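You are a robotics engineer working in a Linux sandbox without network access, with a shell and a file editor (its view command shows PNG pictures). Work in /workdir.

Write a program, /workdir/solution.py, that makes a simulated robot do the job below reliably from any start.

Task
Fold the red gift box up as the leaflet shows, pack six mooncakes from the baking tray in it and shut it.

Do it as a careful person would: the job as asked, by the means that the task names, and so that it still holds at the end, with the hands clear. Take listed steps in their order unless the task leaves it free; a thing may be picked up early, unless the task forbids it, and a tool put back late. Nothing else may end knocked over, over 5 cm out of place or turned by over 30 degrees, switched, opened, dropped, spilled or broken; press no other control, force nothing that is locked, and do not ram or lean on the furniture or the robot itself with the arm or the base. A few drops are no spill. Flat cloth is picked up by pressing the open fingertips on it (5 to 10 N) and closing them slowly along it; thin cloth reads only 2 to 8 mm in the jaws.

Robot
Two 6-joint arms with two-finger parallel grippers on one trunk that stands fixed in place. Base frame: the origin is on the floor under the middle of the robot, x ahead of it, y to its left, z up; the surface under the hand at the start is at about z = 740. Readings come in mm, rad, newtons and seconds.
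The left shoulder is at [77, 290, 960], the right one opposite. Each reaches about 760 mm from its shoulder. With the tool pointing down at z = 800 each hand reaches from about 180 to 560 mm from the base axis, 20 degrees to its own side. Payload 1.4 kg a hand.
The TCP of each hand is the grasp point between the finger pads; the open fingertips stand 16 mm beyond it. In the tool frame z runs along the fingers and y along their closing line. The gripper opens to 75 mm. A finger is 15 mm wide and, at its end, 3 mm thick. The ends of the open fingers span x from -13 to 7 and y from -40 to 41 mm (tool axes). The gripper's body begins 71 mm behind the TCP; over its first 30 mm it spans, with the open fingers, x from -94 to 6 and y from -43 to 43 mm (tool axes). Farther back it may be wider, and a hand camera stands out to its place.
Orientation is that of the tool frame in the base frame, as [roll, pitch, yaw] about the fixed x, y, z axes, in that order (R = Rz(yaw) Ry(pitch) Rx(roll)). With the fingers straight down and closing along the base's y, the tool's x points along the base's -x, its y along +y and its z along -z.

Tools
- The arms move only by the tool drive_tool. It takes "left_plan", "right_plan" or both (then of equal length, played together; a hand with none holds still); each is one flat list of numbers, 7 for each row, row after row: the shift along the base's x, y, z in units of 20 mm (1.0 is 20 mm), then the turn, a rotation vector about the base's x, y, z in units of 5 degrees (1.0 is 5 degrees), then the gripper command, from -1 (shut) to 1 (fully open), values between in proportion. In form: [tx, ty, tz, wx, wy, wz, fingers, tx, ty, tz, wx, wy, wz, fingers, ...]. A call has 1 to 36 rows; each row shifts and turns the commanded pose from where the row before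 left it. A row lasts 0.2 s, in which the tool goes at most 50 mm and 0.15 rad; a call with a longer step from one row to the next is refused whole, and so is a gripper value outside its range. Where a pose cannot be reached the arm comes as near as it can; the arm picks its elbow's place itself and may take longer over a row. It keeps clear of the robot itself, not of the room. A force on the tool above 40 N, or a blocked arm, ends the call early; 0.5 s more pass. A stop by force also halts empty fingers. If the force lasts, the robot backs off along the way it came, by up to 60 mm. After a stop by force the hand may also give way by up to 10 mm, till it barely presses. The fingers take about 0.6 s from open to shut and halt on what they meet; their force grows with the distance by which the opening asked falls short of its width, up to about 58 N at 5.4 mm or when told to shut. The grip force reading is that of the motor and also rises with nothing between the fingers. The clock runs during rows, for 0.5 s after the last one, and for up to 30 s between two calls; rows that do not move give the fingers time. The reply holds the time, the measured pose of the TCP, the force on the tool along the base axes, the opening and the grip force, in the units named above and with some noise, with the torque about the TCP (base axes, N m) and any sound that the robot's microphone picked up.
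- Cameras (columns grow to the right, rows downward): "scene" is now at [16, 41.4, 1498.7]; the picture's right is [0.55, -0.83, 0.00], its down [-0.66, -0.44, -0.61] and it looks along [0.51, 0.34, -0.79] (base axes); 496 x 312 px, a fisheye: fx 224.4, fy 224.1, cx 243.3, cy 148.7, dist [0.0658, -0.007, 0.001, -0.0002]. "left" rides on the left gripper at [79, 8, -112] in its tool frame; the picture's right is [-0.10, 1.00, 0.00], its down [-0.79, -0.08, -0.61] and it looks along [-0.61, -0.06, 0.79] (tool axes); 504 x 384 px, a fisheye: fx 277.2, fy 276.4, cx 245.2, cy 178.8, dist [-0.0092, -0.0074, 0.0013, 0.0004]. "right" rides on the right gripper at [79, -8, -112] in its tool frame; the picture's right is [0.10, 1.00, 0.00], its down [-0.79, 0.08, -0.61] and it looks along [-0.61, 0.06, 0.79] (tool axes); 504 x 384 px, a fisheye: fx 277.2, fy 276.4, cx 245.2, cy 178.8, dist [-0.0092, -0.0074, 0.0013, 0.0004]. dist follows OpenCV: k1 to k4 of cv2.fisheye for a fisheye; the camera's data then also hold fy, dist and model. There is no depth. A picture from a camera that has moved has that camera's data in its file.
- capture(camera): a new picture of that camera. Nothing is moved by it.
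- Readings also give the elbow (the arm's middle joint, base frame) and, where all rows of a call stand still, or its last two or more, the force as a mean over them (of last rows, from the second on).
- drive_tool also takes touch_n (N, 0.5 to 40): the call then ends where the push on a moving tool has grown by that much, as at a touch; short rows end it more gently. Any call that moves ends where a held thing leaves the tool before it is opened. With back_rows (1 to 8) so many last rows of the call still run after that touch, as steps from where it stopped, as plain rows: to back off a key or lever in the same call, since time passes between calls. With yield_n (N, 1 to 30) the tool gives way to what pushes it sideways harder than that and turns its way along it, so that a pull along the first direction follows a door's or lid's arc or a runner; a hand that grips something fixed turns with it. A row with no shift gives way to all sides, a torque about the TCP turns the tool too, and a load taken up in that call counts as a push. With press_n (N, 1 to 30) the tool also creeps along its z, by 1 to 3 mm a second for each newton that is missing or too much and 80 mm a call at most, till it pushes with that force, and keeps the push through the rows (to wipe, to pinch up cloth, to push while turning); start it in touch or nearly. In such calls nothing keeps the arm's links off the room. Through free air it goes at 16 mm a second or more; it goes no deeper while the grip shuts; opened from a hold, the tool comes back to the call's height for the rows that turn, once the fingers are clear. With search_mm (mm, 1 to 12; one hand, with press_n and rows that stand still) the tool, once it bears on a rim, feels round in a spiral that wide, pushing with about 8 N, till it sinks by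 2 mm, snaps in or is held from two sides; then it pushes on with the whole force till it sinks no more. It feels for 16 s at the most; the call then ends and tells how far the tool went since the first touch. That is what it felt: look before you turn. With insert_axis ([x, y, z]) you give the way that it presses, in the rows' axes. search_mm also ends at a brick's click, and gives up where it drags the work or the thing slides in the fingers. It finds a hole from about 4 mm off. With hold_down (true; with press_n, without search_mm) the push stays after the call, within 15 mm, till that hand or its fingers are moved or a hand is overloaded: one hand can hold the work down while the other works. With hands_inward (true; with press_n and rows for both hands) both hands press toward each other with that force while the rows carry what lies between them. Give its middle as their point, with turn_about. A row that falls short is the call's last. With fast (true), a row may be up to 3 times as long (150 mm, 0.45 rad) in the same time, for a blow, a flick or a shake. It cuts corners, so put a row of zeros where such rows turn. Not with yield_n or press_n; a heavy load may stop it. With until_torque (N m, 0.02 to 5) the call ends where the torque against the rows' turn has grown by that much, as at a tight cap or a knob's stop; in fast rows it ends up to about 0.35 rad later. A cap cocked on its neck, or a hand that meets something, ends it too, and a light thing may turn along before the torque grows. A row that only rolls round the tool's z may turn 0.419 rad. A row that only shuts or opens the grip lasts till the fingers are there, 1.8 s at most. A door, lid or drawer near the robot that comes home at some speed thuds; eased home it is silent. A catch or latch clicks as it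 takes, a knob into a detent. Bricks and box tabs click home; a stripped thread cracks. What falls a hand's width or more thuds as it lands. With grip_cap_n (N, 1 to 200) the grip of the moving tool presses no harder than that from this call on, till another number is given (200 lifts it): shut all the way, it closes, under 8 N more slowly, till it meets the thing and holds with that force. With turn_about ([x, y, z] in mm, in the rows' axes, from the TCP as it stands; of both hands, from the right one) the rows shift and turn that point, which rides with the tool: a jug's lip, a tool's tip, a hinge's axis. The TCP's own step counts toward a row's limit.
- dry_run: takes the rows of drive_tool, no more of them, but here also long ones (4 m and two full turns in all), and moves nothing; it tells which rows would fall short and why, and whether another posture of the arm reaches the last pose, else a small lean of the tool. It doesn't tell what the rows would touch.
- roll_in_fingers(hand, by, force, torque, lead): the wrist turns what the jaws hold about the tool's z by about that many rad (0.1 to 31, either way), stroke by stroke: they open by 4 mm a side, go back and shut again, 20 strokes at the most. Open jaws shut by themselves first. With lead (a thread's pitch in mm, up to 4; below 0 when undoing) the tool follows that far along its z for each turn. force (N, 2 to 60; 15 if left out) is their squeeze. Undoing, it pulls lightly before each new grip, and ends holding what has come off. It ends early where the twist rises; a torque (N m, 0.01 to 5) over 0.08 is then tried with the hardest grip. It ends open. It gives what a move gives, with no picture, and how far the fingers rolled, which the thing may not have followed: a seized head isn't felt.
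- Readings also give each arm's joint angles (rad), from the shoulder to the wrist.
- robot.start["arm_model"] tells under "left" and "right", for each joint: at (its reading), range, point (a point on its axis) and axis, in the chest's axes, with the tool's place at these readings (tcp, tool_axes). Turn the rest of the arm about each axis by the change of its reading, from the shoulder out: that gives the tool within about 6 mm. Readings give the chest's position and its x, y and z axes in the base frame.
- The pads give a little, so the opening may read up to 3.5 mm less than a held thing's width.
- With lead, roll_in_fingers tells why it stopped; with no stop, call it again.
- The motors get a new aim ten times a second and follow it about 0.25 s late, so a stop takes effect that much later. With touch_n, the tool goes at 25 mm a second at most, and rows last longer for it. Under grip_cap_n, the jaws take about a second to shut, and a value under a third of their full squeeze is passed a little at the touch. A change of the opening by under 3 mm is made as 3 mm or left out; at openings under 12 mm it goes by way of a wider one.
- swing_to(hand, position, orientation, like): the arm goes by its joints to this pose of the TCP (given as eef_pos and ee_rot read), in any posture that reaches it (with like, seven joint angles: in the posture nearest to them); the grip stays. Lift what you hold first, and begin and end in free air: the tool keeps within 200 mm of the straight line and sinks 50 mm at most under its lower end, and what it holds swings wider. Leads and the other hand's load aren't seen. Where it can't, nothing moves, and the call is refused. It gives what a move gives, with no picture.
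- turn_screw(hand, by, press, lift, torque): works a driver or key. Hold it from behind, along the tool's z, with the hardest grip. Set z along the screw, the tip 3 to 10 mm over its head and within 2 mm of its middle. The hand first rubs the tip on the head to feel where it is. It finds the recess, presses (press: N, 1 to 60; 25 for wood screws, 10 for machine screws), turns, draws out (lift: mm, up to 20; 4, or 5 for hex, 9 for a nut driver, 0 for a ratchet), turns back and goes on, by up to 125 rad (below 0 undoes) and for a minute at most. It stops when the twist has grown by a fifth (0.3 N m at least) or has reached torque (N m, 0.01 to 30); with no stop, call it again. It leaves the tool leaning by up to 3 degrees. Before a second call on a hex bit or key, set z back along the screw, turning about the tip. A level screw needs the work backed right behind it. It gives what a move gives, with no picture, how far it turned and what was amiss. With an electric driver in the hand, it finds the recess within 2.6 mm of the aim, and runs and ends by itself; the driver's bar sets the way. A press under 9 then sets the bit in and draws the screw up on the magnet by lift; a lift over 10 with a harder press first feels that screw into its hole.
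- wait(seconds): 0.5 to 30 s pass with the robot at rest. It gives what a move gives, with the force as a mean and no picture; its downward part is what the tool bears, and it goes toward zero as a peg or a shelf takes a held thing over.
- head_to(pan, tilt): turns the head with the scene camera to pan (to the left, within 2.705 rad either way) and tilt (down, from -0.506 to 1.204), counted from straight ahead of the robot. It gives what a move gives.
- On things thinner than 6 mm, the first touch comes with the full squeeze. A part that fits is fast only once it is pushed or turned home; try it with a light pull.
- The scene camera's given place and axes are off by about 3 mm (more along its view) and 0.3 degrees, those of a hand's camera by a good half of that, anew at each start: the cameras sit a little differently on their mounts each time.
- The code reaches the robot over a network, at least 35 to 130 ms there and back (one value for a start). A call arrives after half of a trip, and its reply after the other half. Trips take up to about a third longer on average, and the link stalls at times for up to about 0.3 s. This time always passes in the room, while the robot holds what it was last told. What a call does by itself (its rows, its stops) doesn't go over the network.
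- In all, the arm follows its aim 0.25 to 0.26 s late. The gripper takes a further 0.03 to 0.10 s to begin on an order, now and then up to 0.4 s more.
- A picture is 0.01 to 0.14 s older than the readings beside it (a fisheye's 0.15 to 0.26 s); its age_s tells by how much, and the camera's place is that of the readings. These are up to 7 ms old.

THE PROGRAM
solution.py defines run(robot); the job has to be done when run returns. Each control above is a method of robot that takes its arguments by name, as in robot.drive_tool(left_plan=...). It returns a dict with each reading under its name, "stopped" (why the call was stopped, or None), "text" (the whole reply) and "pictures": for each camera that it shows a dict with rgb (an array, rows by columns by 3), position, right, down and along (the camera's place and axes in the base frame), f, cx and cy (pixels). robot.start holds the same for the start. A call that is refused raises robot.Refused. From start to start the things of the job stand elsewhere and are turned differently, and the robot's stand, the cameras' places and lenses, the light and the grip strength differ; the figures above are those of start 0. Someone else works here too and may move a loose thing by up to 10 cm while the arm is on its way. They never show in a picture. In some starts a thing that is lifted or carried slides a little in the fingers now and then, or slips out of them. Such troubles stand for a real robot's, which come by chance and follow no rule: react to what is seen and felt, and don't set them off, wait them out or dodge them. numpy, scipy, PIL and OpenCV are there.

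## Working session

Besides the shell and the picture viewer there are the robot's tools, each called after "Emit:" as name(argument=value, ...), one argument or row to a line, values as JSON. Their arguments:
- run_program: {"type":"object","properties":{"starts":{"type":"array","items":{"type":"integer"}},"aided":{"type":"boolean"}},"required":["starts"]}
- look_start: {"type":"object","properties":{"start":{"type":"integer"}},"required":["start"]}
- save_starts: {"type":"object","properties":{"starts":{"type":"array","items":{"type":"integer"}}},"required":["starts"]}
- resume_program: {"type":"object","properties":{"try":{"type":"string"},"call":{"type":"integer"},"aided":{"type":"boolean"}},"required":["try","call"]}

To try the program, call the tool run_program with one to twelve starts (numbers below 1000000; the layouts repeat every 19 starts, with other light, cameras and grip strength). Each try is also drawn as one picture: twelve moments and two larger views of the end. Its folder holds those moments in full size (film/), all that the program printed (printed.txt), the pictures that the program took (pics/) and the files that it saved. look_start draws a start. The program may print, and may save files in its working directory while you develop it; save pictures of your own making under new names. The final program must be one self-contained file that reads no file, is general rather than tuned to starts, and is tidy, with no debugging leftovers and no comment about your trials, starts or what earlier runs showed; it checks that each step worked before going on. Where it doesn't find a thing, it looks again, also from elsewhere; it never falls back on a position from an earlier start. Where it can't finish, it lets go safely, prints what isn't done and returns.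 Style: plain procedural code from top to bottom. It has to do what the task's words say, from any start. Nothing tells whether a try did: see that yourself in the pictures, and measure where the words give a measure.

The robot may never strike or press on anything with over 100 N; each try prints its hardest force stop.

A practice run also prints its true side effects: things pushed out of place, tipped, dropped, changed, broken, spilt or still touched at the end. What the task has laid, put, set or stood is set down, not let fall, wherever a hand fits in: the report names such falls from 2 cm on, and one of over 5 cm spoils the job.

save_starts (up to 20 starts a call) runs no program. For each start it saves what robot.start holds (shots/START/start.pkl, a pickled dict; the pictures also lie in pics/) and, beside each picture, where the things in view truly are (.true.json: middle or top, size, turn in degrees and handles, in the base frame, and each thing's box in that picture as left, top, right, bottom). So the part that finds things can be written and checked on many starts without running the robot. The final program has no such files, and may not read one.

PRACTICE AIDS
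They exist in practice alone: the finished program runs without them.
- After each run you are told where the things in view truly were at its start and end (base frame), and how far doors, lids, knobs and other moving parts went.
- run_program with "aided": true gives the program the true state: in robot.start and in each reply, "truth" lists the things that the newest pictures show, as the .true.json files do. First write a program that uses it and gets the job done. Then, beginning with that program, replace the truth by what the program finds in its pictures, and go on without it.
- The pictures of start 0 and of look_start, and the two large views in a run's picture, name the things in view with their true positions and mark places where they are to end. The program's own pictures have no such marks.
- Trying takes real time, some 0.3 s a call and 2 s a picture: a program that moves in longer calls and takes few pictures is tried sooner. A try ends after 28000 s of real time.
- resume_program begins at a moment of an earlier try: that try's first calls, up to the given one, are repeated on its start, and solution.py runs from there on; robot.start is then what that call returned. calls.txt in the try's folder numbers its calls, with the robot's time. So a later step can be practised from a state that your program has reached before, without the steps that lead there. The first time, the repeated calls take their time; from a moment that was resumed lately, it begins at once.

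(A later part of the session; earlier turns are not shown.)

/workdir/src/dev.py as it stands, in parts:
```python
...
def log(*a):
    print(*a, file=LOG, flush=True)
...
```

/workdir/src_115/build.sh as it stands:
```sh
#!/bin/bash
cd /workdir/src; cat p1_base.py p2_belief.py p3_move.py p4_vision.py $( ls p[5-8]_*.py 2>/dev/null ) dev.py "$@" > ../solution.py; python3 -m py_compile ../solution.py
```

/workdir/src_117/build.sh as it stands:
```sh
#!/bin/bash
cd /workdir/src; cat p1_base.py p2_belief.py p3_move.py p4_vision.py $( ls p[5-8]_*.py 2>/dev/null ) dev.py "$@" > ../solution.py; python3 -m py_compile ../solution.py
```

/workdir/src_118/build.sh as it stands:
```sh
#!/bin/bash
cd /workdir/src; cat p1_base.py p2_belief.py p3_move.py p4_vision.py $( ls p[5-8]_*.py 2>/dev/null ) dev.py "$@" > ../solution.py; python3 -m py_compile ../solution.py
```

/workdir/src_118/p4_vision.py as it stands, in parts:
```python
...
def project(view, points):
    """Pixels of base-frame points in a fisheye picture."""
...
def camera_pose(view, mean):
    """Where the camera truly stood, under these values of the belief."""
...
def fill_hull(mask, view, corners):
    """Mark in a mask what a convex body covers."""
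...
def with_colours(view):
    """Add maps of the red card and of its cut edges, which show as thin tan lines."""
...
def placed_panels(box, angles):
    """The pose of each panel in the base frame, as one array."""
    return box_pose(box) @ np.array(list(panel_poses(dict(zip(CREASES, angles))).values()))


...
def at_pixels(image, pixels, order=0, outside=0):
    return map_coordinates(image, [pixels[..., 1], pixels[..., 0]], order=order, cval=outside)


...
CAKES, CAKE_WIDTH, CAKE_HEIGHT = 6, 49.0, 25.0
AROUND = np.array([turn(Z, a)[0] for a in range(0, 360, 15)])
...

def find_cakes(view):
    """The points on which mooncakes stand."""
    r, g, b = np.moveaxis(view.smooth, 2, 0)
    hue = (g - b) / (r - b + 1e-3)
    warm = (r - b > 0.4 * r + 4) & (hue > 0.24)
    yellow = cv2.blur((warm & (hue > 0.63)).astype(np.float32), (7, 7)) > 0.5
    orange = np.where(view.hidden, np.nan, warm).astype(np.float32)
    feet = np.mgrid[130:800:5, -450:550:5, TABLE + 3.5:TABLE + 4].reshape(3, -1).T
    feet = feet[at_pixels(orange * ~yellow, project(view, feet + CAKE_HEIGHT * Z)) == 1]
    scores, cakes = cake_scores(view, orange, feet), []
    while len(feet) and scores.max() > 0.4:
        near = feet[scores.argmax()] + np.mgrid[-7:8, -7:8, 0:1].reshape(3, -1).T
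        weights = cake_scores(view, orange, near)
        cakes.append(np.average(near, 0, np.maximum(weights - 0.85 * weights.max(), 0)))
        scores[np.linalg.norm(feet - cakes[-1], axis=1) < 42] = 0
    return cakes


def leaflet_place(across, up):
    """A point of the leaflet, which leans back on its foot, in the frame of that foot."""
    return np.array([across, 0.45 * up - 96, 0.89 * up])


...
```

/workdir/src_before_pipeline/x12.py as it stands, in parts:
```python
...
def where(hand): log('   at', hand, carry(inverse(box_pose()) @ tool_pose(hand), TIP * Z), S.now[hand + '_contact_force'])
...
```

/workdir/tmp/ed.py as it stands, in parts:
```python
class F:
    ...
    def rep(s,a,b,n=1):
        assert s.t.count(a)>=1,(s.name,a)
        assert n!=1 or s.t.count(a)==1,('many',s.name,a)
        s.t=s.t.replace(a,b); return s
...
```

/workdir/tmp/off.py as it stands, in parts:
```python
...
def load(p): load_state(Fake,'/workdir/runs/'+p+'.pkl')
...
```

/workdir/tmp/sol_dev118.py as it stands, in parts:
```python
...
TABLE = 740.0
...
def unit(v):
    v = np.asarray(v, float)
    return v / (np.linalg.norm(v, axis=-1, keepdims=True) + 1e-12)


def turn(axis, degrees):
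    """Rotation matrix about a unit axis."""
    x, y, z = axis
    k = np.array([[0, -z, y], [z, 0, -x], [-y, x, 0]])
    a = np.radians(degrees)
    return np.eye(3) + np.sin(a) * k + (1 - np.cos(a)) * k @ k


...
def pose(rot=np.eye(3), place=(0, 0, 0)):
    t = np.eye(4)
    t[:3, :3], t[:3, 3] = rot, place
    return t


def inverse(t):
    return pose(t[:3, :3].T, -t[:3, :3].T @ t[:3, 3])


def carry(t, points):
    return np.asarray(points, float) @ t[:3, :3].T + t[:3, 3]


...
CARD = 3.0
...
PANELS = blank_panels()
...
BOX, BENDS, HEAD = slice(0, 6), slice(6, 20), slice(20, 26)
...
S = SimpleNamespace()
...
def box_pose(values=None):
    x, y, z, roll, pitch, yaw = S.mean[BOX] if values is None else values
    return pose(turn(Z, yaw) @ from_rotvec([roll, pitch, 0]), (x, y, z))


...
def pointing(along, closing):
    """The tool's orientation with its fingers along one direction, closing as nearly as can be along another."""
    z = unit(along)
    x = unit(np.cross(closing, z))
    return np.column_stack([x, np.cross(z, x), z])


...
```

Emit:
resume_program(
  try="117_start110",
  call=488,
  aided=true,
)

```text
start 110: the program ran to its end; ended at 1272 s after 21 calls; force stops 0; side effects: none; picture: runs/121_start110/film.png
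truly, at the start (base frame, mm): red gift box middle [295.0, 119.0, 741.0], turned -39.0 degrees; mooncake middle [490.0, -47.0, 756.0], turned 32.0 degrees; red gift box inside top [296.0, 120.0, 743.0], turned -39.0 degrees; mooncake middle [508.0, -225.0, 756.0], turned 117.0 degrees; mooncake middle [423.0, -89.0, 756.0], turned 49.0 degrees; mooncake middle [465.0, -157.0, 756.0], turned 83.0 degrees; mooncake middle [576.0, -182.0, 756.0], turned 100.0 degrees; mooncake middle [533.0, -114.0, 756.0], turned 66.0 degrees; red gift box back wall middle [359.0, 197.0, 741.0], turned to -0.0 degrees (shut 90.0, open 0.0); red gift box front wall middle [231.0, 40.0, 741.0], turned to -0.0 degrees (shut 90.0, open 0.0); red gift box right side middle [393.0, 39.0, 741.0], turned to 0.0 degrees (shut 90.0, open 0.0); red gift box left side middle [197.0, 198.0, 741.0], turned to 0.0 degrees (shut 90.0, open 0.0); red gift box wall top middle [214.0, 18.0, 741.0], turned to -0.0 degrees (shut 90.0, open 0.0); red gift box right back ear middle [456.0, 117.0, 741.0], turned to 0.0 degrees (shut 90.0, open 0.0); red gift box left back ear middle [261.0, 276.0, 741.0], turned to 0.0 degrees (shut 90.0, open 0.0); red gift box right front ear middle [328.0, -40.0, 741.0], turned to -0.0 degrees (shut 90.0, open 0.0)
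truly, at the end (base frame, mm): red gift box middle [344.0, 103.0, 741.0], turned -37.0 degrees; mooncake middle [283.0, 114.0, 755.0], turned 157.0 degrees; red gift box inside top [345.0, 104.0, 743.0], turned -37.0 degrees; mooncake middle [490.0, -47.0, 756.0], turned 32.0 degrees; mooncake middle [423.0, -90.0, 756.0], turned 49.0 degrees; mooncake middle [465.0, -157.0, 756.0], turned 83.0 degrees; mooncake middle [576.0, -182.0, 756.0], turned 100.0 degrees; mooncake middle [533.0, -115.0, 756.0], turned 66.0 degrees; red gift box left lid wing middle [370.0, 296.0, 824.0], turned to 97.3 degrees (shut 90.0, open 0.0); red gift box lid flap middle [485.0, 293.0, 865.0], turned to 60.4 degrees (shut 90.0, open 0.0); red gift box lid middle [450.0, 246.0, 807.0], turned to -0.6 degrees (shut 90.0, open 0.0); gift box leaflet middle [346.0, 661.0, 873.0], turned -42.0 degrees; red gift box left back ear middle [329.0, 206.0, 766.0], turned to 87.8 degrees (shut 90.0, open 0.0); red gift box left side middle [262.0, 163.0, 766.0], turned to 90.2 degrees (shut 90.0, open 0.0); red gift box back wall middle [402.0, 181.0, 755.0], turned to 33.0 degrees (shut 90.0, open 0.0); baking tray middle [499.0, -136.0, 746.0], turned -148.0 degrees
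truly, parts that move: red gift box back wall turns from 90 (shut) to 0 (open) degrees: -0 at the start, -0 to 33 on the way, 33 at the end; red gift box front wall turns from 90 (shut) to 0 (open) degrees: -0 at the start, -0 to 89.5 on the way, 89.5 at the end; red gift box right side turns from 90 (shut) to 0 (open) degrees: 0 at the start, 0 to 90.1 on the way, 90.1 at the end; red gift box left side turns from 90 (shut) to 0 (open) degrees: 0 at the start, 0 to 90.2 on the way, 90.2 at the end; red gift box wall top turns from 90 (shut) to 0 (open) degrees: -0 at the start, -0 to 81.2 on the way, 81.2 at the end; red gift box right back ear turns from 90 (shut) to 0 (open) degrees: 0 at the start, 0 to 86.2 on the way, 86.2 at the end; red gift box left back ear turns from 90 (shut) to 0 (open) degrees: 0 at the start, 0 to 87.8 on the way, 87.8 at the end; red gift box right front ear turns from 90 (shut) to 0 (open) degrees: -0 at the start, -0 to -0 on the way, -0 at the end
gap 47.3 1.1
gap 47.3 1.2
[(283, 114, 755, 0), (490, -47, 756, 0), (423, -90, 756, 0), (465, -157, 756, 0), (576, -182, 756, 0), (533, -115, 756, 0)]
```

```bash
cd /workdir; cat tmp/mont2.py; python3 tmp/mont2.py tmp/a.png 118_start128:618:640:663:724:727 118_start129:544:598:604:607; cat tmp/off.py; sed -n '/^def take_picture/,/^def edge_samples/p' src/p4_vision.py; sed -n '/^def note_tray/,$p' src/p4_vision.py
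```

```text
import sys,glob,os,json,cv2,numpy as np
exec(open('/workdir/solution.py').read())
def load_view(f):
    j=json.load(open(f[:-4]+'.json')); im=cv2.imread(f)
    return SimpleNamespace(im=im,pose=pose(np.transpose([j['right'],j['down'],j['along']]),j['position']),dist=j['dist'],focal=np.array([j['f'],j['fy']]),centre=np.array([j['cx'],j['cy']]))
def crop(f,c,size=230,half=230):
    v=load_view(f)
    g=np.stack(np.meshgrid(np.linspace(half,-half,size),np.linspace(half,-half,size),indexing='ij'),-1)
    p=project(v,np.dstack([g+c,np.full(g.shape[:2],768)])).astype(np.float32)
    o=cv2.remap(v.im,p[...,0],p[...,1],cv2.INTER_CUBIC)
    return np.clip(o*(220/np.percentile(o,99.5)),0,255).astype(np.uint8)
if __name__=='__main__':
  rows=[]
  for a in sys.argv[2:]:
    d,*ns=a.split(':'); row=[]
    fs=sorted(glob.glob(f'/workdir/runs/{d}/pics/*_scene.png'),key=lambda f:int(os.path.basename(f).split('_')[0]))
    for n in ns:
        f=next(f for f in fs if int(os.path.basename(f).split('_')[0])>=int(n))
        t=crop(f,(410,0)); cv2.putText(t,d[-3:]+' #'+os.path.basename(f)[:3],(3,16),0,.5,(0,255,255),1); row.append(t)
    rows.append(np.hstack(row+[0*row[0]]*(6-len(row))))
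  cv2.imwrite(sys.argv[1],np.vstack(rows))
import sys, os, time, pickle
os.chdir('/workdir/tmp')
exec(open('/workdir/solution.py').read())
class Fake:
    start = pickle.load(open('/workdir/shots/3/start.pkl','rb'))
begin(Fake)
def setbox(x,y,yaw,**a):
    S.mean[[0,1,5]]=x,y,yaw; S.mean[BENDS]=0
    for k,v in a.items():
        for i,c in enumerate(CREASES):
            if c==k or c.endswith(' '+k): S.mean[BENDS.start+i]=v
from collections import Counter
def why(hand, path, touched):
    arm=S.arm[hand]; q=joints_for(arm,np.array([p.tool for p in path]))
    low = np.maximum(arm.range[:, 0], (-180, -180, 25, -180, 10, -180)); high = np.minimum(arm.range[:, 1], (180, 180, 180, 180, 170, 180))
    m=np.stack([q-low,high-q])
    if m.min()<5:
        i=np.unravel_index(m.argmin(),m.shape); return f"J{i[2]+1}{'-+'[i[0]]}", m.min()-5
    names=["table",*PANELS,*["packed cake"]*len(S.packed),*S.things]; worst=(99,)
    for k,p in enumerate(path):
        c=arm_spheres(hand,p.tool[None],p.width)
        blocks=[block(pose(place=(0, 0, TABLE - 500)), (4000, 4000, 1000)), *box_blocks(p.angles), *S.things.values()]
        g=distances(c,blocks)[0]; near=[n in touched for n in names]; g[:FINGER_ENDS,near]=np.inf; g[:50,near]+=8
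        i=np.unravel_index(g.argmin(),g.shape); part='tip' if i[0]<34 else 'fing' if i[0]<50 else 'body' if i[0]<71 else 'cam' if i[0]<74 else 'link'
        worst=min(worst,(g.min(),f'{names[i[1]]}/{part}@{k}'))
        a=aim_for(hand,q[k],0,p.push); ca=arm_spheres(hand,a[None],p.width)
        worst=min(worst,(distances(c,BODY)[:,:-3].min()-5,f'plate@{k}'),(distances(ca,BODY)[:,:-3].min()-8,f'plateaim@{k}'),(room_from_robot(c)-4.9,'self'),(room_from_robot(ca)-7.9,'selfaim'))
        if slack(arm,joints_for(arm,a))<1.5: return 'aimslack',0
    return ('ok ' if worst[0]>=2 else '')+worst[1], worst[0]
def WHY(job):
    S.blocks={}
    for h in HANDS:
        c=Counter(); best={}
        for cost,st in job[0]:
            r,v=why(h,st(),('table',*job[1])); c[r]+=1; best[r]=max(best.get(r,-999),v)
        print('     ',h,*[f"{k}:{n},{round(float(np.min(best[k])))}" for k,n in sorted(c.items(),key=lambda e:-best[e[0]])[:5]])
def T(name,job,w=False):
    t=time.time(); c,touched,h=job; b=choose(c,('table',*touched),h); print('  ',name,show(b),round(time.time()-t,1))
    if w: WHY(job)
    return b
def load(p): load_state(Fake,'/workdir/runs/'+p+'.pkl')
def why_steered(stroke,touched):
    stages=stroke(repeat(ROTATIONS))
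    for hand in HANDS:
        arm=S.arm[hand]; out=[]
        for point in stages:
            spare = slack(arm, joints_for(arm, point.tool)); own = point.cost + (1 + ROTATIONS[:, 2, 2]) * 25
            index = np.flatnonzero((spare > 7) & (own < 30))
            if len(index)==0: out.append(f'0/{(spare>7).sum()}'); continue
            centres = arm_spheres(hand, point.tool[index], point.gap)
            room = np.minimum(room_from_things(centres, point.angles, touched), room_from_robot(centres) - 12)
            out.append(f'{(room>3).sum()}/{len(index)}')
        print('    ',hand,' '.join(out))
def why_hold(job, n=6):
    c,touched,hs=job; S.blocks={}; out=[]
    for hand in HANDS:
        held=[(hc,h,review(other(hand),h(),HELD)) for hc,h in hs]; held=[x for x in held if x[2]]
        for cost,st in c:
            w=review(hand,st(),('table',*touched))
            if not w: continue
            best=max(((min(apart(a,b[-1:]).min() for a,b in zip(w.spheres,r.spheres)),i) for i,(hc,h,r) in enumerate(held)),default=None)
            if best: out.append((round(best[0]),round(min(room_from_things(held[best[1]][2].spheres[0][-1:],p.angles,HELD).min() for p in w.path)),show((cost,hand,st,held[best[1]][1]))))
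    for o in sorted(out,reverse=True)[:n]: print('    ',*o)
import json, glob
class Shot:
    def __init__(s, st): s.start = st
    def capture(s, camera): return s.start
def start_view(i, cam='scene'):
    st = pickle.load(open(f'/workdir/shots/{i}/start.pkl','rb')); begin(Shot(st))
    return take_picture(cam), json.load(open(f'/workdir/shots/{i}/pics/000_{cam}.true.json'))['things']
def take_picture(name):
    """A picture with its camera's pose and the robot's mask."""
    reply = ask("capture", camera=name)
    shot = reply["pictures"][name]
    axes = Rotation.from_matrix(np.transpose([shot["right"], shot["down"], shot["along"]])).as_matrix()
    view = SimpleNamespace(name=name, rgb=np.asarray(shot["rgb"]), given=pose(axes, shot["position"]), dist=shot["dist"],
                           focal=np.array([shot["f"], shot["fy"]]), centre=np.array([shot["cx"], shot["cy"]]))
    if name != "scene":
        view.q, view.read, view.sense = read_joints(name), read_pose(name), S.sense[name].copy()
    view.pose = camera_pose(view, S.mean)
    view.hidden = robot_mask(view)
    trace("picture", reply, view)  #D
    return with_colours(view)


def with_colours(view):
    """Add maps of the red card and of its cut edges, which show as thin tan lines."""
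    view.smooth = gaussian_filter(view.rgb.astype(np.float32), (0.6, 0.6, 0))
    r, g, b = np.moveaxis(view.smooth, 2, 0)
    view.red = (r - g > 0.38 * r) & (r - g > 12) & (g - b < 0.5 * (r - g))
    view.warm = r - b > 0.25 * r + 2
    tan = np.clip(gaussian_filter(60 + 500 * (g - b) / (r + 20), 0.8), 0, 255)
    near_card = cv2.dilate(view.red.view(np.uint8), np.ones((9, 9), np.uint8))
    view.lines = (tan - cv2.medianBlur(tan.astype(np.uint8), 19)) * near_card
    view.near_line = cv2.dilate(view.lines, np.ones((7, 7), np.uint8)) > LINE
    return view


def edge_samples():
def note_tray(cakes):
    """The tray lies under the two rows of cakes."""
    middle = np.mean(cakes, 0)
    along = np.linalg.svd(np.subtract(cakes, middle))[2][0]
    S.things["tray"] = block(pose(np.column_stack([along, np.cross(Z, along), Z]), middle + 2.5 * Z), (270, 190, 12))


def note_cakes(cakes):
    """Keep the cakes that are not packed, given by name and foot, among the things on the table."""
    S.things = {name: thing for name, thing in S.things.items() if name not in S.cakes}
    S.cakes = dict(cakes)
    S.things.update({name: cake_block(foot, CAKE_WIDTH) for name, foot in S.cakes.items()})
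```

View /workdir/tmp/a.png

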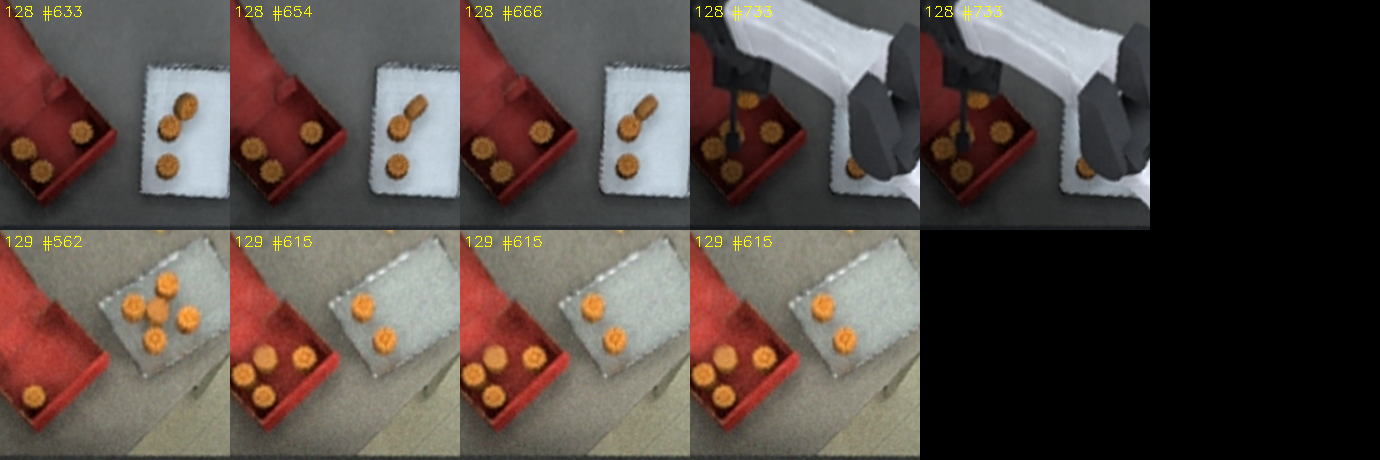

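```bash
cd /workdir; python3 - <<'EOF'
import cv2,numpy as np
fs=['118_start128/pics/618_right','118_start128/pics/640_left','118_start128/pics/663_left','118_start128/pics/724_right','118_start129/pics/544_right','118_start129/pics/598_right']
ims=[cv2.imread(f'runs/{f}.png') for f in fs]
cv2.imwrite('tmp/a.png',np.vstack([np.hstack(ims[:3]),np.hstack(ims[3:])]))
EOF
sed -n '/^def fitting/,/^def /p' src/p5_plan.py; sed -n '/^def choose/,/^def /p' src/p5_plan.py; sed -n '/^def review/,/^def /p' src/p5_plan.py;  sed -n '/^def follow/,/^def /p' src/p5_plan.py; sed -n '/^def attempt/,$p' src/p7_steps.py; sed -n '/^def make_room_for/,/^def /p' src/p7_steps.py
```

```text
def fitting(hand, point, touched):
    """Of a waypoint's many orientations, those that a hand can take: their index, own cost, cost of tightness,
    the gripper's middle and the weighted joint angles."""
    q = joints_for(S.arm[hand], point.tool)
    spare, own = slack(S.arm[hand], q), point.cost + (1 + point.tool[:, 2, 2]) * 25
    index = np.flatnonzero((spare > 7) & (own < 45))
    centres = arm_spheres(hand, point.tool[index], point.width)
    room = np.minimum(room_from_things(centres, point.angles, touched), room_from_robot(centres) - 12)
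    tight = np.maximum(ROOM_WANTED - room, 0) ** 2 / 2 + np.maximum(16 - spare[index], 0) ** 2 / 3
    facts = index, own[index], tight, centres[:, :len(HAND_RADII)].mean(1), q[index] * JOINT_WEIGHTS
    return [fact[room > ROOM_NEEDED + 1] for fact in facts]


def steered(stroke, touched):
def choose(choices, touched, holds=None, held_things=HELD, hands=HANDS):
    """The best of the choices (cost, function that gives a path), for any of the hands.  With holds, choices of the same
    kind for the other hand, also the best hold that leaves room for it.  Returns cost, hand, stroke and hold.
    After setbacks, other choices than the best get their chance."""
    S.blocks, best, held = {}, (np.inf, None, None, None), {}
    resting = {hand: [arm_spheres(hand, RESTS[hand][None], 75)] * 2 for hand in HANDS}
    chance = np.random.default_rng(S.setbacks)
    choices, holds = (sorted([(cost + chance.uniform(0, 8 * max(S.setbacks - 1, 0)), path) for cost, path in each], key=lambda choice: choice[0])
                      for each in (choices, holds or ()))
    for cost, stroke in choices:
        if cost >= best[0] - 4:
            break
        path = stroke()
        for hand in hands:
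            work = review(hand, path, touched)
            if work and not holds:
                best = min(best, (cost + work.penalty + crowding(work.spheres, resting[other(hand)]), hand, stroke, None), key=lambda b: b[0])
            for i, (hold_cost, hold) in enumerate(holds if work and holds else ()):
                total = cost + work.penalty + hold_cost
                if total >= best[0] - 2:
                    break
                if (hand, i) not in held:
                    held[hand, i] = review(other(hand), hold(), held_things)
                if held[hand, i] and total + held[hand, i].penalty < best[0]:
                    pressing = [spheres[-1:] for spheres in held[hand, i].spheres]
                    total += held[hand, i].penalty + crowding(work.spheres, pressing)
                    if total < best[0] and all(room_from_things(pressing[0], p.angles, held_things) > 4 for p in path):
                        best = (total, hand, stroke, hold)
    return best


LEANS = [(0, 0)] + [(lean, way) for lean in (10, 20, 30, 40, 50) for way in np.arange(0, 360, 600 / lean)]
ROTATIONS = np.array([turn(turn(Z, way)[0], lean) @ turn(Z, spin) @ DOWN for lean, way in LEANS for spin in range(0, 360, 20)])
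TURNS = np.degrees(np.arccos(np.clip((np.einsum("aij,bij->ab", ROTATIONS, ROTATIONS) - 1) / 2, -1, 1)))
JOINT_WEIGHTS = np.array([1, 1, 1, 0.5, 0.5, 0.4])


def fitting(hand, point, touched):
def review(hand, path, touched):
    """Rate a path: its penalty for tight spots, and the arm's spheres along it, as they are and as they are aimed."""
    arm = S.arm[hand]
    q = joints_for(arm, np.array([p.tool for p in path]))
    spare = slack(arm, q).min()
    if spare < 5 or np.abs(np.diff(q, axis=0)).max() > 60:
        return None
    room, real = np.inf, []
    for last, point in zip(path[:1] + path, path):
        step = difference(point.tool, last.tool)
        shares = np.linspace(1, 0, int(np.linalg.norm(step * (1, 1, 1, 2, 2, 2)) / 16) + 1, endpoint=False)
        real.append(arm_spheres(hand, np.array([nudged(last.tool, t * step) for t in shares]), point.width))
        room = min(room, room_from_things(real[-1][:None if point.angles == last.angles else 1], point.angles, touched).min())
        if room < ROOM_NEEDED:
            return None
    real = np.concatenate(real)
    aims = np.array([aim_for(hand, joints_to_reach(hand, p.tool), 0, p.push) for p in path])
    aimed = arm_spheres(hand, aims, [p.width for p in path])
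    spare = min(spare, slack(arm, joints_for(arm, aims), 21).min() + 3.5)
    room = min(room, room_from_robot(real).min() - 5, room_from_robot(aimed).min() - 8)
    if spare < 5 or room < ROOM_NEEDED:
        return None
    return SimpleNamespace(penalty=1.5 * max(ROOM_WANTED - room, 0) + max(14 - spare, 0), spheres=(real, aimed), path=path)


def crowding(first, second):
def follow(hand, path):
    """Run along a path and do what its waypoints ask for on arrival.  Where that tells more of the box's place, the
    rest of the path goes with it.  Tells whether all of it was done."""
    fix, batch, origin = SimpleNamespace(gain=0.85, offset=np.zeros(3)), [], inverse(box_pose())
    for point, after in zip(path, path[1:] + [None]):
        point = SimpleNamespace(**{**vars(point), "tool": box_pose() @ origin @ point.tool})
        batch.append(point)
        if S.stepwise == 1 and not (point.then or point.guessed) and len(path) > 5: point.then = lambda hand: True  #D
        if point.then or point.guessed or not after or after.guessed:
            arrived = press_to(hand, point, fix) if point.guessed else go(hand, *batch)
            if not arrived or (point.then and point.then(hand) is False):
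                return False
            batch = []
    return True
def attempt(what, planner, places):
    """Make one try at a step, and tell how much it counts.  If it is broken off, take the hands away and look afresh."""
    log('=====', what)  #D
    S.guesses = []
    try:
        make_room_for(planner, places).make()
        return 1
    except Interrupted as trouble:
        print(f"Broken off while {what}: {trouble}.")
        log('TROUBLE', trouble)  #D
        clear_hands()
        box_may_have_moved(6)
        find_box()
        with suppress(Interrupted):
            find_loose_cakes()
            confirm()
        return 1.5 if str(trouble) == NO_WAY else 0.6
def make_room_for(planner, places):
    """Plan a step, after moving the box if the arms work much better elsewhere."""
    step, target, searches = planner(), None, [0, np.clip(S.setbacks - 1, 0, 3)]
    for _ in range(8):
        note_table(carry(box_pose(), CUBE * (70, 90, 0)))
        if target is None or remoteness(target, box_place()) < 15:
            target = better_place(planner, places, step.cost, searches.pop()) if searches else None
        if target is None:
            break
        shift = plan_shift(target) if standing_walls() else plan_slide(target)
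        log('MOVE', box_place(), target, step.cost, shift.cost)  #D
        if not np.isfinite(shift.cost):
            break
        shift.make()
        S.guesses = []
        step = planner()
        if step.cost < SHIFT_COST + 15:
            break
    return step


def clear_hands():
```

View /workdir/tmp/a.png

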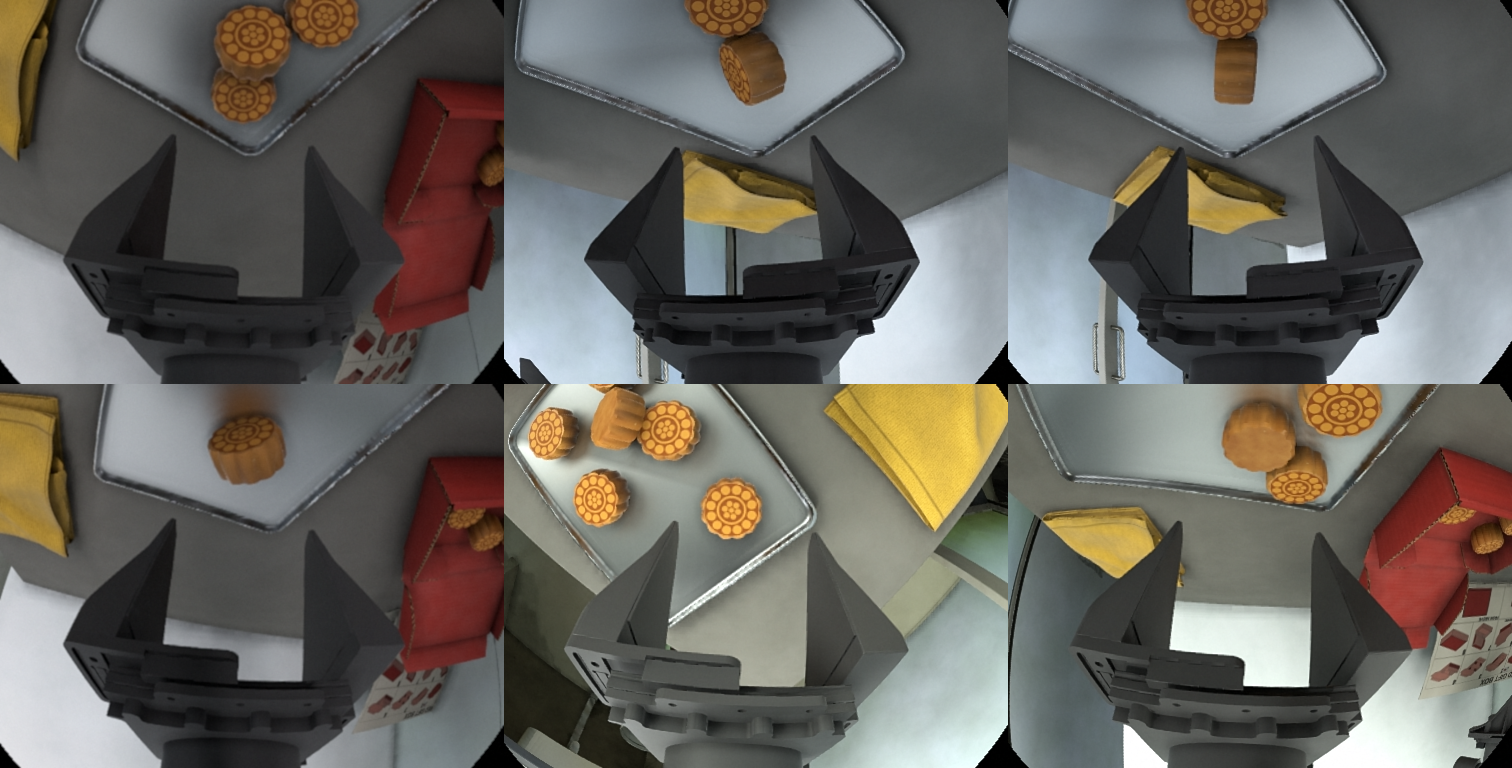

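```bash
cd /workdir; python3 - <<'EOF'
import cv2,numpy as np
from scipy.ndimage import gaussian_filter
fs=[('118_start128/pics/618_right',250,70),('118_start128/pics/640_left',245,70),('118_start128/pics/663_left',228,70),('118_start128/pics/724_right',248,70),('118_start129/pics/544_right',120,70),('118_start129/pics/598_right',270,70),('118_start129/pics/598_right',440,130)]
rows=[[],[],[]]
for f,x,y in fs:
    im=cv2.imread(f'runs/{f}.png')[y-64:y+64,x-64:x+64]
    s=gaussian_filter(im.astype(np.float32),(.6,.6,0)); b,g,r=np.moveaxis(s,2,0)
    q=g/(r+1); hp=np.abs(q-gaussian_filter(q,2))
    for row,m in zip(rows,(im,cv2.applyColorMap(np.clip((q-.35)*700,0,255).astype(np.uint8),cv2.COLORMAP_JET),cv2.applyColorMap(np.clip(hp*4000,0,255).astype(np.uint8),cv2.COLORMAP_JET))):
        row.append(cv2.resize(m,(224,224),interpolation=cv2.INTER_CUBIC))
cv2.imwrite('tmp/a.png',np.vstack([np.hstack(r) for r in rows]))
EOF
grep -n "^def block\b\|^def block(\|^def cake_block\|^AROUND\|^CAKE\|^def in_box\|^def unit\|^def pointing\|^def turn(" -A4 src/p1_base.py src/p2_belief.py src/p3_move.py | head -70; sed -n '/^def begin/,/^$/p' src/p*.py; sed -n '/^def run/,$p' src/dev.py
```

```text
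src/p1_base.py:35:def unit(v):
src/p1_base.py-36-    v = np.asarray(v, float)
src/p1_base.py-37-    return v / (np.linalg.norm(v, axis=-1, keepdims=True) + 1e-12)
src/p1_base.py-38-
src/p1_base.py-39-
src/p1_base.py:40:def turn(axis, degrees):
src/p1_base.py-41-    """Rotation matrix about a unit axis."""
src/p1_base.py-42-    x, y, z = axis
src/p1_base.py-43-    k = np.array([[0, -z, y], [z, 0, -x], [-y, x, 0]])
src/p1_base.py-44-    a = np.radians(degrees)
def begin(robot):
    S.robot, S.now = robot, robot.start
    S.arm = {h: arm_from(h, robot.start["arm_model"][h], np.array(robot.start["chest position"])) for h in HANDS}
    S.aim = {h: read_pose(h) for h in HANDS}
    S.gap = {h: S.now[h + "_finger_gap"] for h in HANDS}
    S.sense = {h: np.zeros(6) for h in HANDS}
    S.goal = {h: None for h in HANDS}
    S.blocks, S.things, S.cakes, S.packed, S.clicks, S.setbacks, S.refusals = {}, {}, {}, [], 0, 0, 0
    S.unseen, S.finished, S.tries, S.guesses, S.gaze = {}, set(), Counter(), [], None
    S.holding, S.worked, S.table = set(), set(), np.empty((0, 2))
    S.mean = np.r_[350, 150, TABLE, np.zeros(23), ARM_USUAL, ARM_USUAL]
    S.cov = np.diag(np.r_[100, 100, 0.05, 0.01, 0.01, 45, [0.3] * 14, 2.5, 2.5, 4, 0.3, 0.3, 0.3, ARM_SPREAD, ARM_SPREAD] ** 2)

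def run(robot):
    global STOP_AT
    try:
        import json
        if robot.start['time'] > 0:
            path, STOP_AT, stepwise, done = min(json.load(open('/workdir/tmp/resume.json')).items(), key=lambda e: abs(float(e[0]) - robot.start['time']))[1]
            if 'state_' in path: load_state(robot, path)
            else: adopt(robot, path)
            S.stepwise = stepwise
            for step in job_steps()[:done]: S.finished.add(step.what)
            S.tries = Counter(); [doubt(n, 0) for n in CREASES]
        else:
            begin(robot); survey()
        if robot.start['time'] > 0 and os.path.exists('/workdir/tmp/exp.py'): exec(open('/workdir/tmp/exp.py').read(), globals())
        else: work_through(job_steps())
        log('FINISHED')
    except Exception: log(traceback.format_exc()[-700:]); log('FAILED'); clear_hands()
STOP_AT = None
```

View /workdir/tmp/a.png

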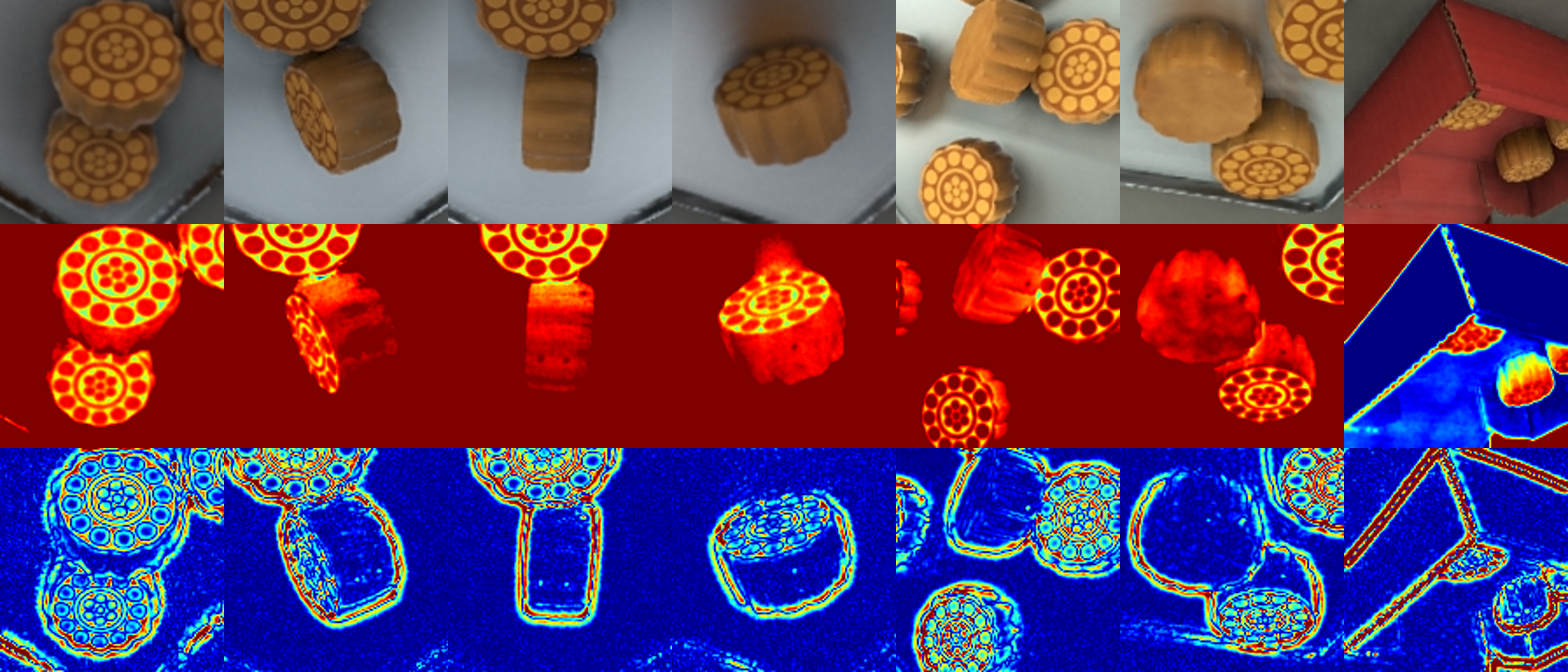

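```bash
cd /workdir/src; sed -n 22,48p p4_vision.py; sed -n 95,135p p4_vision.py; grep -n "AROUND =\|CAKE_WIDTH.*=\|CAKE_HEIGHT.*=\|^CARD\|CARD.*=" p*.py | head; grep -n "^def block\|^def cake_block\|^def in_box\|^def pointing\|^def pose\|^def carry(" -A6 p*.py | cut -d- -f3- | head -70; ls /workdir/runs | tail -40 | tr '\n' ' '
```

```text
def fill_hull(mask, view, corners):
    """Mark in a mask what a convex body covers."""
    t = np.linspace(0, 1, 5)[:, None, None, None]
    points = (corners[:, None] * t + corners[None] * (1 - t)).reshape(-1, 3)
    points = points[unit(points - view.pose[:3, 3]) @ view.pose[:3, 2] > 0.1]
    if len(points) > 3:
        cv2.fillConvexPoly(mask, cv2.convexHull(project(view, points).round().astype(np.int32)), 1)


def robot_mask(view):
    """The pixels that the robot itself may cover, and the lens's black corners."""
    mask = np.zeros(view.rgb.shape[:2], np.uint8)
    for hand in HANDS:
        tool, parts = tool_pose(hand), gripper_parts(S.now[hand + "_finger_gap"])
        for part in parts[:-1] if hand == view.name else parts:
            fill_hull(mask, view, carry(tool, part))
        if hand != view.name:
            links = arm_spheres(hand, tool[None], 0)[0, len(HAND_RADII):]
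            for a, b in zip(links, links[1:]):
                fill_hull(mask, view, np.vstack([a + 34 * CUBE, b + 34 * CUBE]))
    if view.name == "scene":
        for y in range(-350, 400, 100):
            fill_hull(mask, view, CUBE * (90, 50, 14) + (89, y, 848))
    black = (cv2.blur(view.rgb.max(2), (3, 3)) < 10).astype(np.uint8)
    return cv2.dilate(mask | black, np.ones((5, 5) if view.name == "scene" else (9, 9), np.uint8)) > 0


def placed_panels(box, angles):
    """The pose of each panel in the base frame, as one array."""
    return box_pose(box) @ np.array(list(panel_poses(dict(zip(CREASES, angles))).values()))


def box_silhouette(view, panels):
    """The box as it would look: for each pixel (at twice the resolution) whether card covers it."""
    mask = np.zeros(np.multiply(view.rgb.shape[:2], 2), np.uint8)
    t = np.linspace(0, 1, 8, endpoint=False)[None, :, None]
    for place, panel in zip(panels, PANELS.values()):
        rim = (panel.outline[:, None] * (1 - t) + np.roll(panel.outline, -1, 0)[:, None] * t).reshape(-1, 2)
        for z in (0, CARD / 2, CARD):
            pixels = project(view, carry(place, np.c_[rim, np.full(len(rim), z)]))
            cv2.fillPoly(mask, [np.round(32 * pixels + 8).astype(np.int32)], 1, shift=4)
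    return mask


def at_pixels(image, pixels, order=0, outside=0):
    return map_coordinates(image, [pixels[..., 1], pixels[..., 0]], order=order, cval=outside)


def on_panels(places, local):
    """Points given each in its own panel's frame, in the base frame."""
    return np.einsum("nij,nj->ni", places[:, :3, :3], local) + places[:, :3, 3]


def in_sight(view, panels, points):
    """Whether no panel stands between the camera and each point."""
    eye, ends = (np.einsum("kji,...kj->...ki", panels[:, :3, :3], p[..., None, :] - panels[:, :3, 3]) for p in (view.pose[:3, 3], points))
    way = unit(eye - ends)
    far = (CARD / 2 - ends[..., 2]) / (way[..., 2] + 1e-9)
    crossing = ends[..., :2] + far[..., None] * way[..., :2]
    return ~((far > 4) & (crossing > PANEL_LOW - 1).all(-1) & (crossing < PANEL_HIGH + 1).all(-1)).any(1)


def bordered(panels, points):
    """Whether each of these points, one for each edge sample, lies in another panel than the sample's own."""
    local = np.einsum("kji,nkj->nki", panels[:, :3, :3], points[:, None] - panels[:, :3, 3])
    inside = (np.abs(local[..., 2] - CARD / 2) < CARD) & (local[..., :2] > PANEL_LOW).all(-1) & (local[..., :2] < PANEL_HIGH).all(-1)
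    return (inside & (np.arange(len(panels)) != EDGE_PANEL[:, None])).any(1)

p1_base.py:199:CARD = 3.0
p1_base.py:227:    return {name: SimpleNamespace(parent=parent, pivot=np.array([*pivot, CARD / 2]), axis=axis, outline=np.array(outline, float))
p4_vision.py:381:CAKES, CAKE_WIDTH, CAKE_HEIGHT = 6, 49.0, 25.0
p4_vision.py:382:AROUND = np.array([turn(Z, a)[0] for a in range(0, 360, 15)])
p4_vision.py:404:    feet = feet[at_pixels(orange * ~yellow, project(view, feet + CAKE_HEIGHT * Z)) == 1]
p5_plan.py:36:PANEL_BLOCKS = [(pose(place=(*(p.outline.min(0) + p.outline.max(0)) / 2, CARD / 2)), (*np.ptp(p.outline, axis=0), CARD))
p6_strokes.py:52:    return [at(100), at(12, speed=60 if flattened else 100), at(CARD, speed=30), at(CARD, -3 * Z, speed=12),
p6_strokes.py:53:            at(CARD, -force * Z, speed=60), at(CARD, np.r_[brace, -force], speed=60)]
p6_strokes.py:69:    return carry(panel_at(wall, {wall: 90}), np.r_[spot, CARD / 2 + 3.5 * (wall == "front")])
p8_top.py:40:            left = {each: carry(box, (*slot, CARD)) if each == name else foot for each, foot in cakes.items() if each != name or slot == WAYSIDE}
p1_base.py:62:def pose(rot=np.eye(3), place=(0, 0, 0)):
    t = np.eye(4)
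    t[:3, :3], t[:3, 3] = rot, place
    return t


def inverse(t):

p1_base.py:72:def carry(t, points):
    return np.asarray(points, float) @ t[:3, :3].T + t[:3, 3]


def about(point, axis, degrees):
    """The motion that turns about the line through a point."""
    rot = turn(axis, degrees)

p5_plan.py:26:def block(place, size, cylinder=False):
    """An obstacle: the inverse of its middle's pose, half its size, and whether it is round."""
    return inverse(place), np.array(size) / 2, cylinder


p5_plan.py:31:def cake_block(foot, width):
    return block(pose(place=foot + CAKE_HEIGHT / 2 * Z), (width, width, CAKE_HEIGHT), True)


BODY = [block(pose(place=(29, 0, 850)), (300, 900, 24)), block(pose(place=(0, 0, 1000)), (200, 160, 1400))]
PANEL_BLOCKS = [(pose(place=(*(p.outline.min(0) + p.outline.max(0)) / 2, CARD / 2)), (*np.ptp(p.outline, axis=0), CARD))
                for p in PANELS.values()]

p5_plan.py:118:def in_box(foot):
    return np.all(np.abs(carry(inverse(box_pose()), foot)[:2]) < (70, 95))


def note_table(*points):
    """All that is known of the table is that it reaches wherever things have lain."""
    S.table = cv2.convexHull(np.vstack([S.table.reshape(-1, 2), np.vstack(points)[:, :2]]).astype(np.float32))

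p6_strokes.py:14:def pointing(along, closing):
    """The tool's orientation with its fingers along one direction, closing as nearly as can be along another."""
    z = unit(along)
    x = unit(np.cross(closing, z))
    return np.column_stack([x, np.cross(z, x), z])


115_start100 115_start101 115_start102 115_start103 115_start104 115_start105 115_start106 115_start95 115_start96 115_start97 115_start98 115_start99 116_start0 117_start107 117_start108 117_start109 117_start110 117_start111 117_start112 117_start113 117_start115 117_start121 117_start122 117_start123 117_start124 118_start125 118_start126 118_start127 118_start128 118_start129 118_start130 118_start131 118_start132 118_start133 118_start134 118_start135 118_start136 119_start110 120_start110 121_start110 
```

```bash
cd /workdir/src; cp -r . ../src_119; python3 - <<'EOF'
import sys; sys.path.insert(0,'/workdir/tmp')
from ed import F
with F('p4_vision.py') as f:
    f.rep('''def find_cakes(view):
    """The points on which mooncakes stand."""
    r, g, b = np.moveaxis(view.smooth, 2, 0)
    hue = (g - b) / (r - b + 1e-3)
    warm = (r - b > 0.4 * r + 4) & (hue > 0.24)
    yellow = cv2.blur((warm & (hue > 0.63)).astype(np.float32), (7, 7)) > 0.5
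''','''def cake_colours(view):
    """The pixels that have a cake's colour, and the patches that are too yellow for it."""
    r, g, b = np.moveaxis(view.smooth, 2, 0)
    hue = (g - b) / (r - b + 1e-3)
    warm = (r - b > 0.4 * r + 4) & (hue > 0.24)
    return warm, cv2.blur((warm & (hue > 0.63)).astype(np.float32), (7, 7)) > 0.5


def find_cakes(view):
    """The points on which mooncakes stand."""
    warm, yellow = cake_colours(view)
''')
    f.rep('''def leaflet_place(across, up):''','''def cake_signs(view, name):
    """Two maps of 1 or -1: whether a pixel shows crust, and whether it shows the grooves of a cake's face.
    They hold 0 where the robot, the box or other cakes than this one may be in the way."""
    crust, shade = cake_colours(view)[0], view.smooth[..., 1] / (view.smooth[..., 0] + 1)
    grooves = crust & (cv2.morphologyEx(shade, cv2.MORPH_BLACKHAT, np.ones((7, 7))) > 0.045)
    face = cv2.morphologyEx(grooves.view(np.uint8), cv2.MORPH_CLOSE, np.ones((13, 13))) > 0
    hidden, ends = view.hidden.astype(np.uint8), [view.pose[:3, 3], S.cakes[name] + CAKE_HEIGHT * Z]
    for place, panel in zip(placed_panels(S.mean[BOX], S.mean[BENDS]), PANELS.values()):
        if carry(inverse(place), ends)[:, 2].prod() < 0:
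            fill_hull(hidden, view, carry(place, np.pad(panel.outline, ((0, 0), (0, 1)))))
    for foot in [S.cakes[each] for each in S.cakes if each != name] + [carry(box_pose(), (*spot, CARD)) for spot in S.packed]:
        fill_hull(hidden, view, np.vstack([foot + 26 * AROUND[::2] + height * Z for height in (0, CAKE_HEIGHT)]))
    return [np.where(hidden, 0, 2 * sign - 1).astype(np.float32) for sign in (crust | face, face)]


def height_of_middle(upward):
    """How high a cake's middle is over its lowest point, given the upward part of the way that its face looks."""
    return CAKE_HEIGHT / 2 * np.abs(upward) + CAKE_WIDTH / 2 * np.sqrt(np.maximum(1 - upward ** 2, 0))


FACINGS = np.array([turn(Z, way) @ turn(Y, tilt)[:, 2] for tilt in range(0, 181, 15) for way in np.arange(0, 360, 10 / max(np.sin(np.radians(tilt)), 0.01))])
PATCH = np.array([(a, b, 0) for a in range(-28, 29, 2) for b in range(-28, 29, 2) if np.hypot(a, b) < 29])


def lie_of(name, views, facings=FACINGS, rises=range(0, 31, 4)):
    """How a cake lies, judged by the hands' pictures: its foot, were it upright about its middle, and the way its face looks."""
    shifts = np.array([(x, y, z) for x in range(-18, 19, 3) for y in range(-18, 19, 3) for z in rises])
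    middle = S.cakes[name] + CAKE_HEIGHT / 2 * Z
    lift = middle[2] + shifts[:, 2:] - height_of_middle(facings[:, 2]) - TABLE - CARD
    scores = -np.abs(lift) * np.where(lift < 0, 4, 1)
    for view in views:
        sight = middle - view.pose[:3, 3]
        across = PATCH @ pointing(sight, view.pose[:3, 1]).T
        points = across[:, None] + np.arange(-26, 27, 2)[:, None] * unit(sight + across)[:, None]
        height = points @ facings.T
        inside = (np.abs(height) < CAKE_HEIGHT / 2) & ((points ** 2).sum(2, keepdims=True) - height ** 2 < (CAKE_WIDTH / 2) ** 2)
        face = inside.any(1) & (np.take_along_axis(height, inside.argmax(1)[:, None], 1)[:, 0] > CAKE_HEIGHT / 2 - 2)
        pixels = project(view, middle + shifts[:, None] + across)
        scores = scores + sum(at_pixels(sign, pixels) @ shape for sign, shape in zip(cake_signs(view, name), (inside.any(1), face)))
    weights = np.maximum(scores - scores.max() + 6 * len(views), 0)
    return S.cakes[name] + np.average(shifts, 0, weights.sum(1)), facings[weights.sum(0).argmax()]


def leaflet_place(across, up):''')
EOF
./build.sh; cat > /workdir/tmp/t10.py <<'EOF'
exec(open('/workdir/tmp/off.py').read())
import re
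def load_w(f):
    d,hid,mean,cov,png=pickle.load(open(f,'rb')); v=SimpleNamespace(**d); v.rgb=cv2.imdecode(png,1)
    v.hidden=np.unpackbits(hid)[:v.rgb.shape[0]*v.rgb.shape[1]].reshape(v.rgb.shape[:2])>0; S.mean=mean
    v.pose=camera_pose(v,mean); return with_colours(v)
if __name__=='__main__':
  for d in sys.argv[1:]:
    L=open(f'/workdir/runs/{d}/log.txt').read(); out=[]
    for m in re.finditer(r'===== packing mooncake.*?#(\d+) look (left|right)[^\n]*\n +cake off by',L,re.S):
        v=load_w(f'/workdir/runs/{d}/w{m[1]}_{m[2]}.pkl')
        tip=carry(v.read,10*Z)-75*Z
        feet=[np.array(c[:3])-12.5*Z for c in v.cakes]
        k=min(range(len(feet)),key=lambda i:np.linalg.norm(feet[i][:2]-tip[:2]))
        rng=np.random.default_rng(0)
        S.packed=[]; S.cakes={str(i):np.r_[f[:2]+rng.normal(0,2,2),743.5] for i,f in enumerate(feet)}
        t=time.time(); foot,n=lie_of(str(k),[v],rises=(0,6,12))
        out.append(f"{np.degrees(np.arccos(n[2])):.0f}/{np.linalg.norm((foot-feet[k])[:2]):.0f}"+(f'(true {v.cakes[k][3]})' if len(v.cakes[k])>3 else f'(z{feet[k][2]:.0f})'*int(feet[k][2]>746)))
    print(d,*out,f'{time.time()-t:.1f}s',flush=True)
EOF
cd /workdir; export OMP_NUM_THREADS=1; (python3 tmp/t10.py $(cd runs; ls -d 115_*) > tmp/o1.txt 2>&1 &); python3 tmp/t10.py $(cd runs; ls -d 117_*); cat tmp/o1.txt
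```

```text
117_start107 15/7 0/7 15/8 0.1s
117_start108 15/5 15/7 15/8 15/7 0.1s
117_start109 15/0 15/1 0.1s
117_start110 15/6 0/7 15/6 15/6(z758) 0.1s
117_start111 15/3 0.1s
117_start112 0.1s
117_start113 15/14 0/6 15/9 15/8 0.1s
117_start115 15/6 0.1s
117_start121 15/8 15/8 15/9 0.1s
117_start122 15/5 15/4 15/6 15/6 0.1s
117_start123 15/6 15/4 15/3 0.1s
117_start124 15/3 15/3 0.1s
Traceback (most recent call last):
  File "/workdir/tmp/t10.py", line 19, in <module>
    print(d,*out,f'{time.time()-t:.1f}s',flush=True)
                                ^
NameError: name 't' is not defined
```

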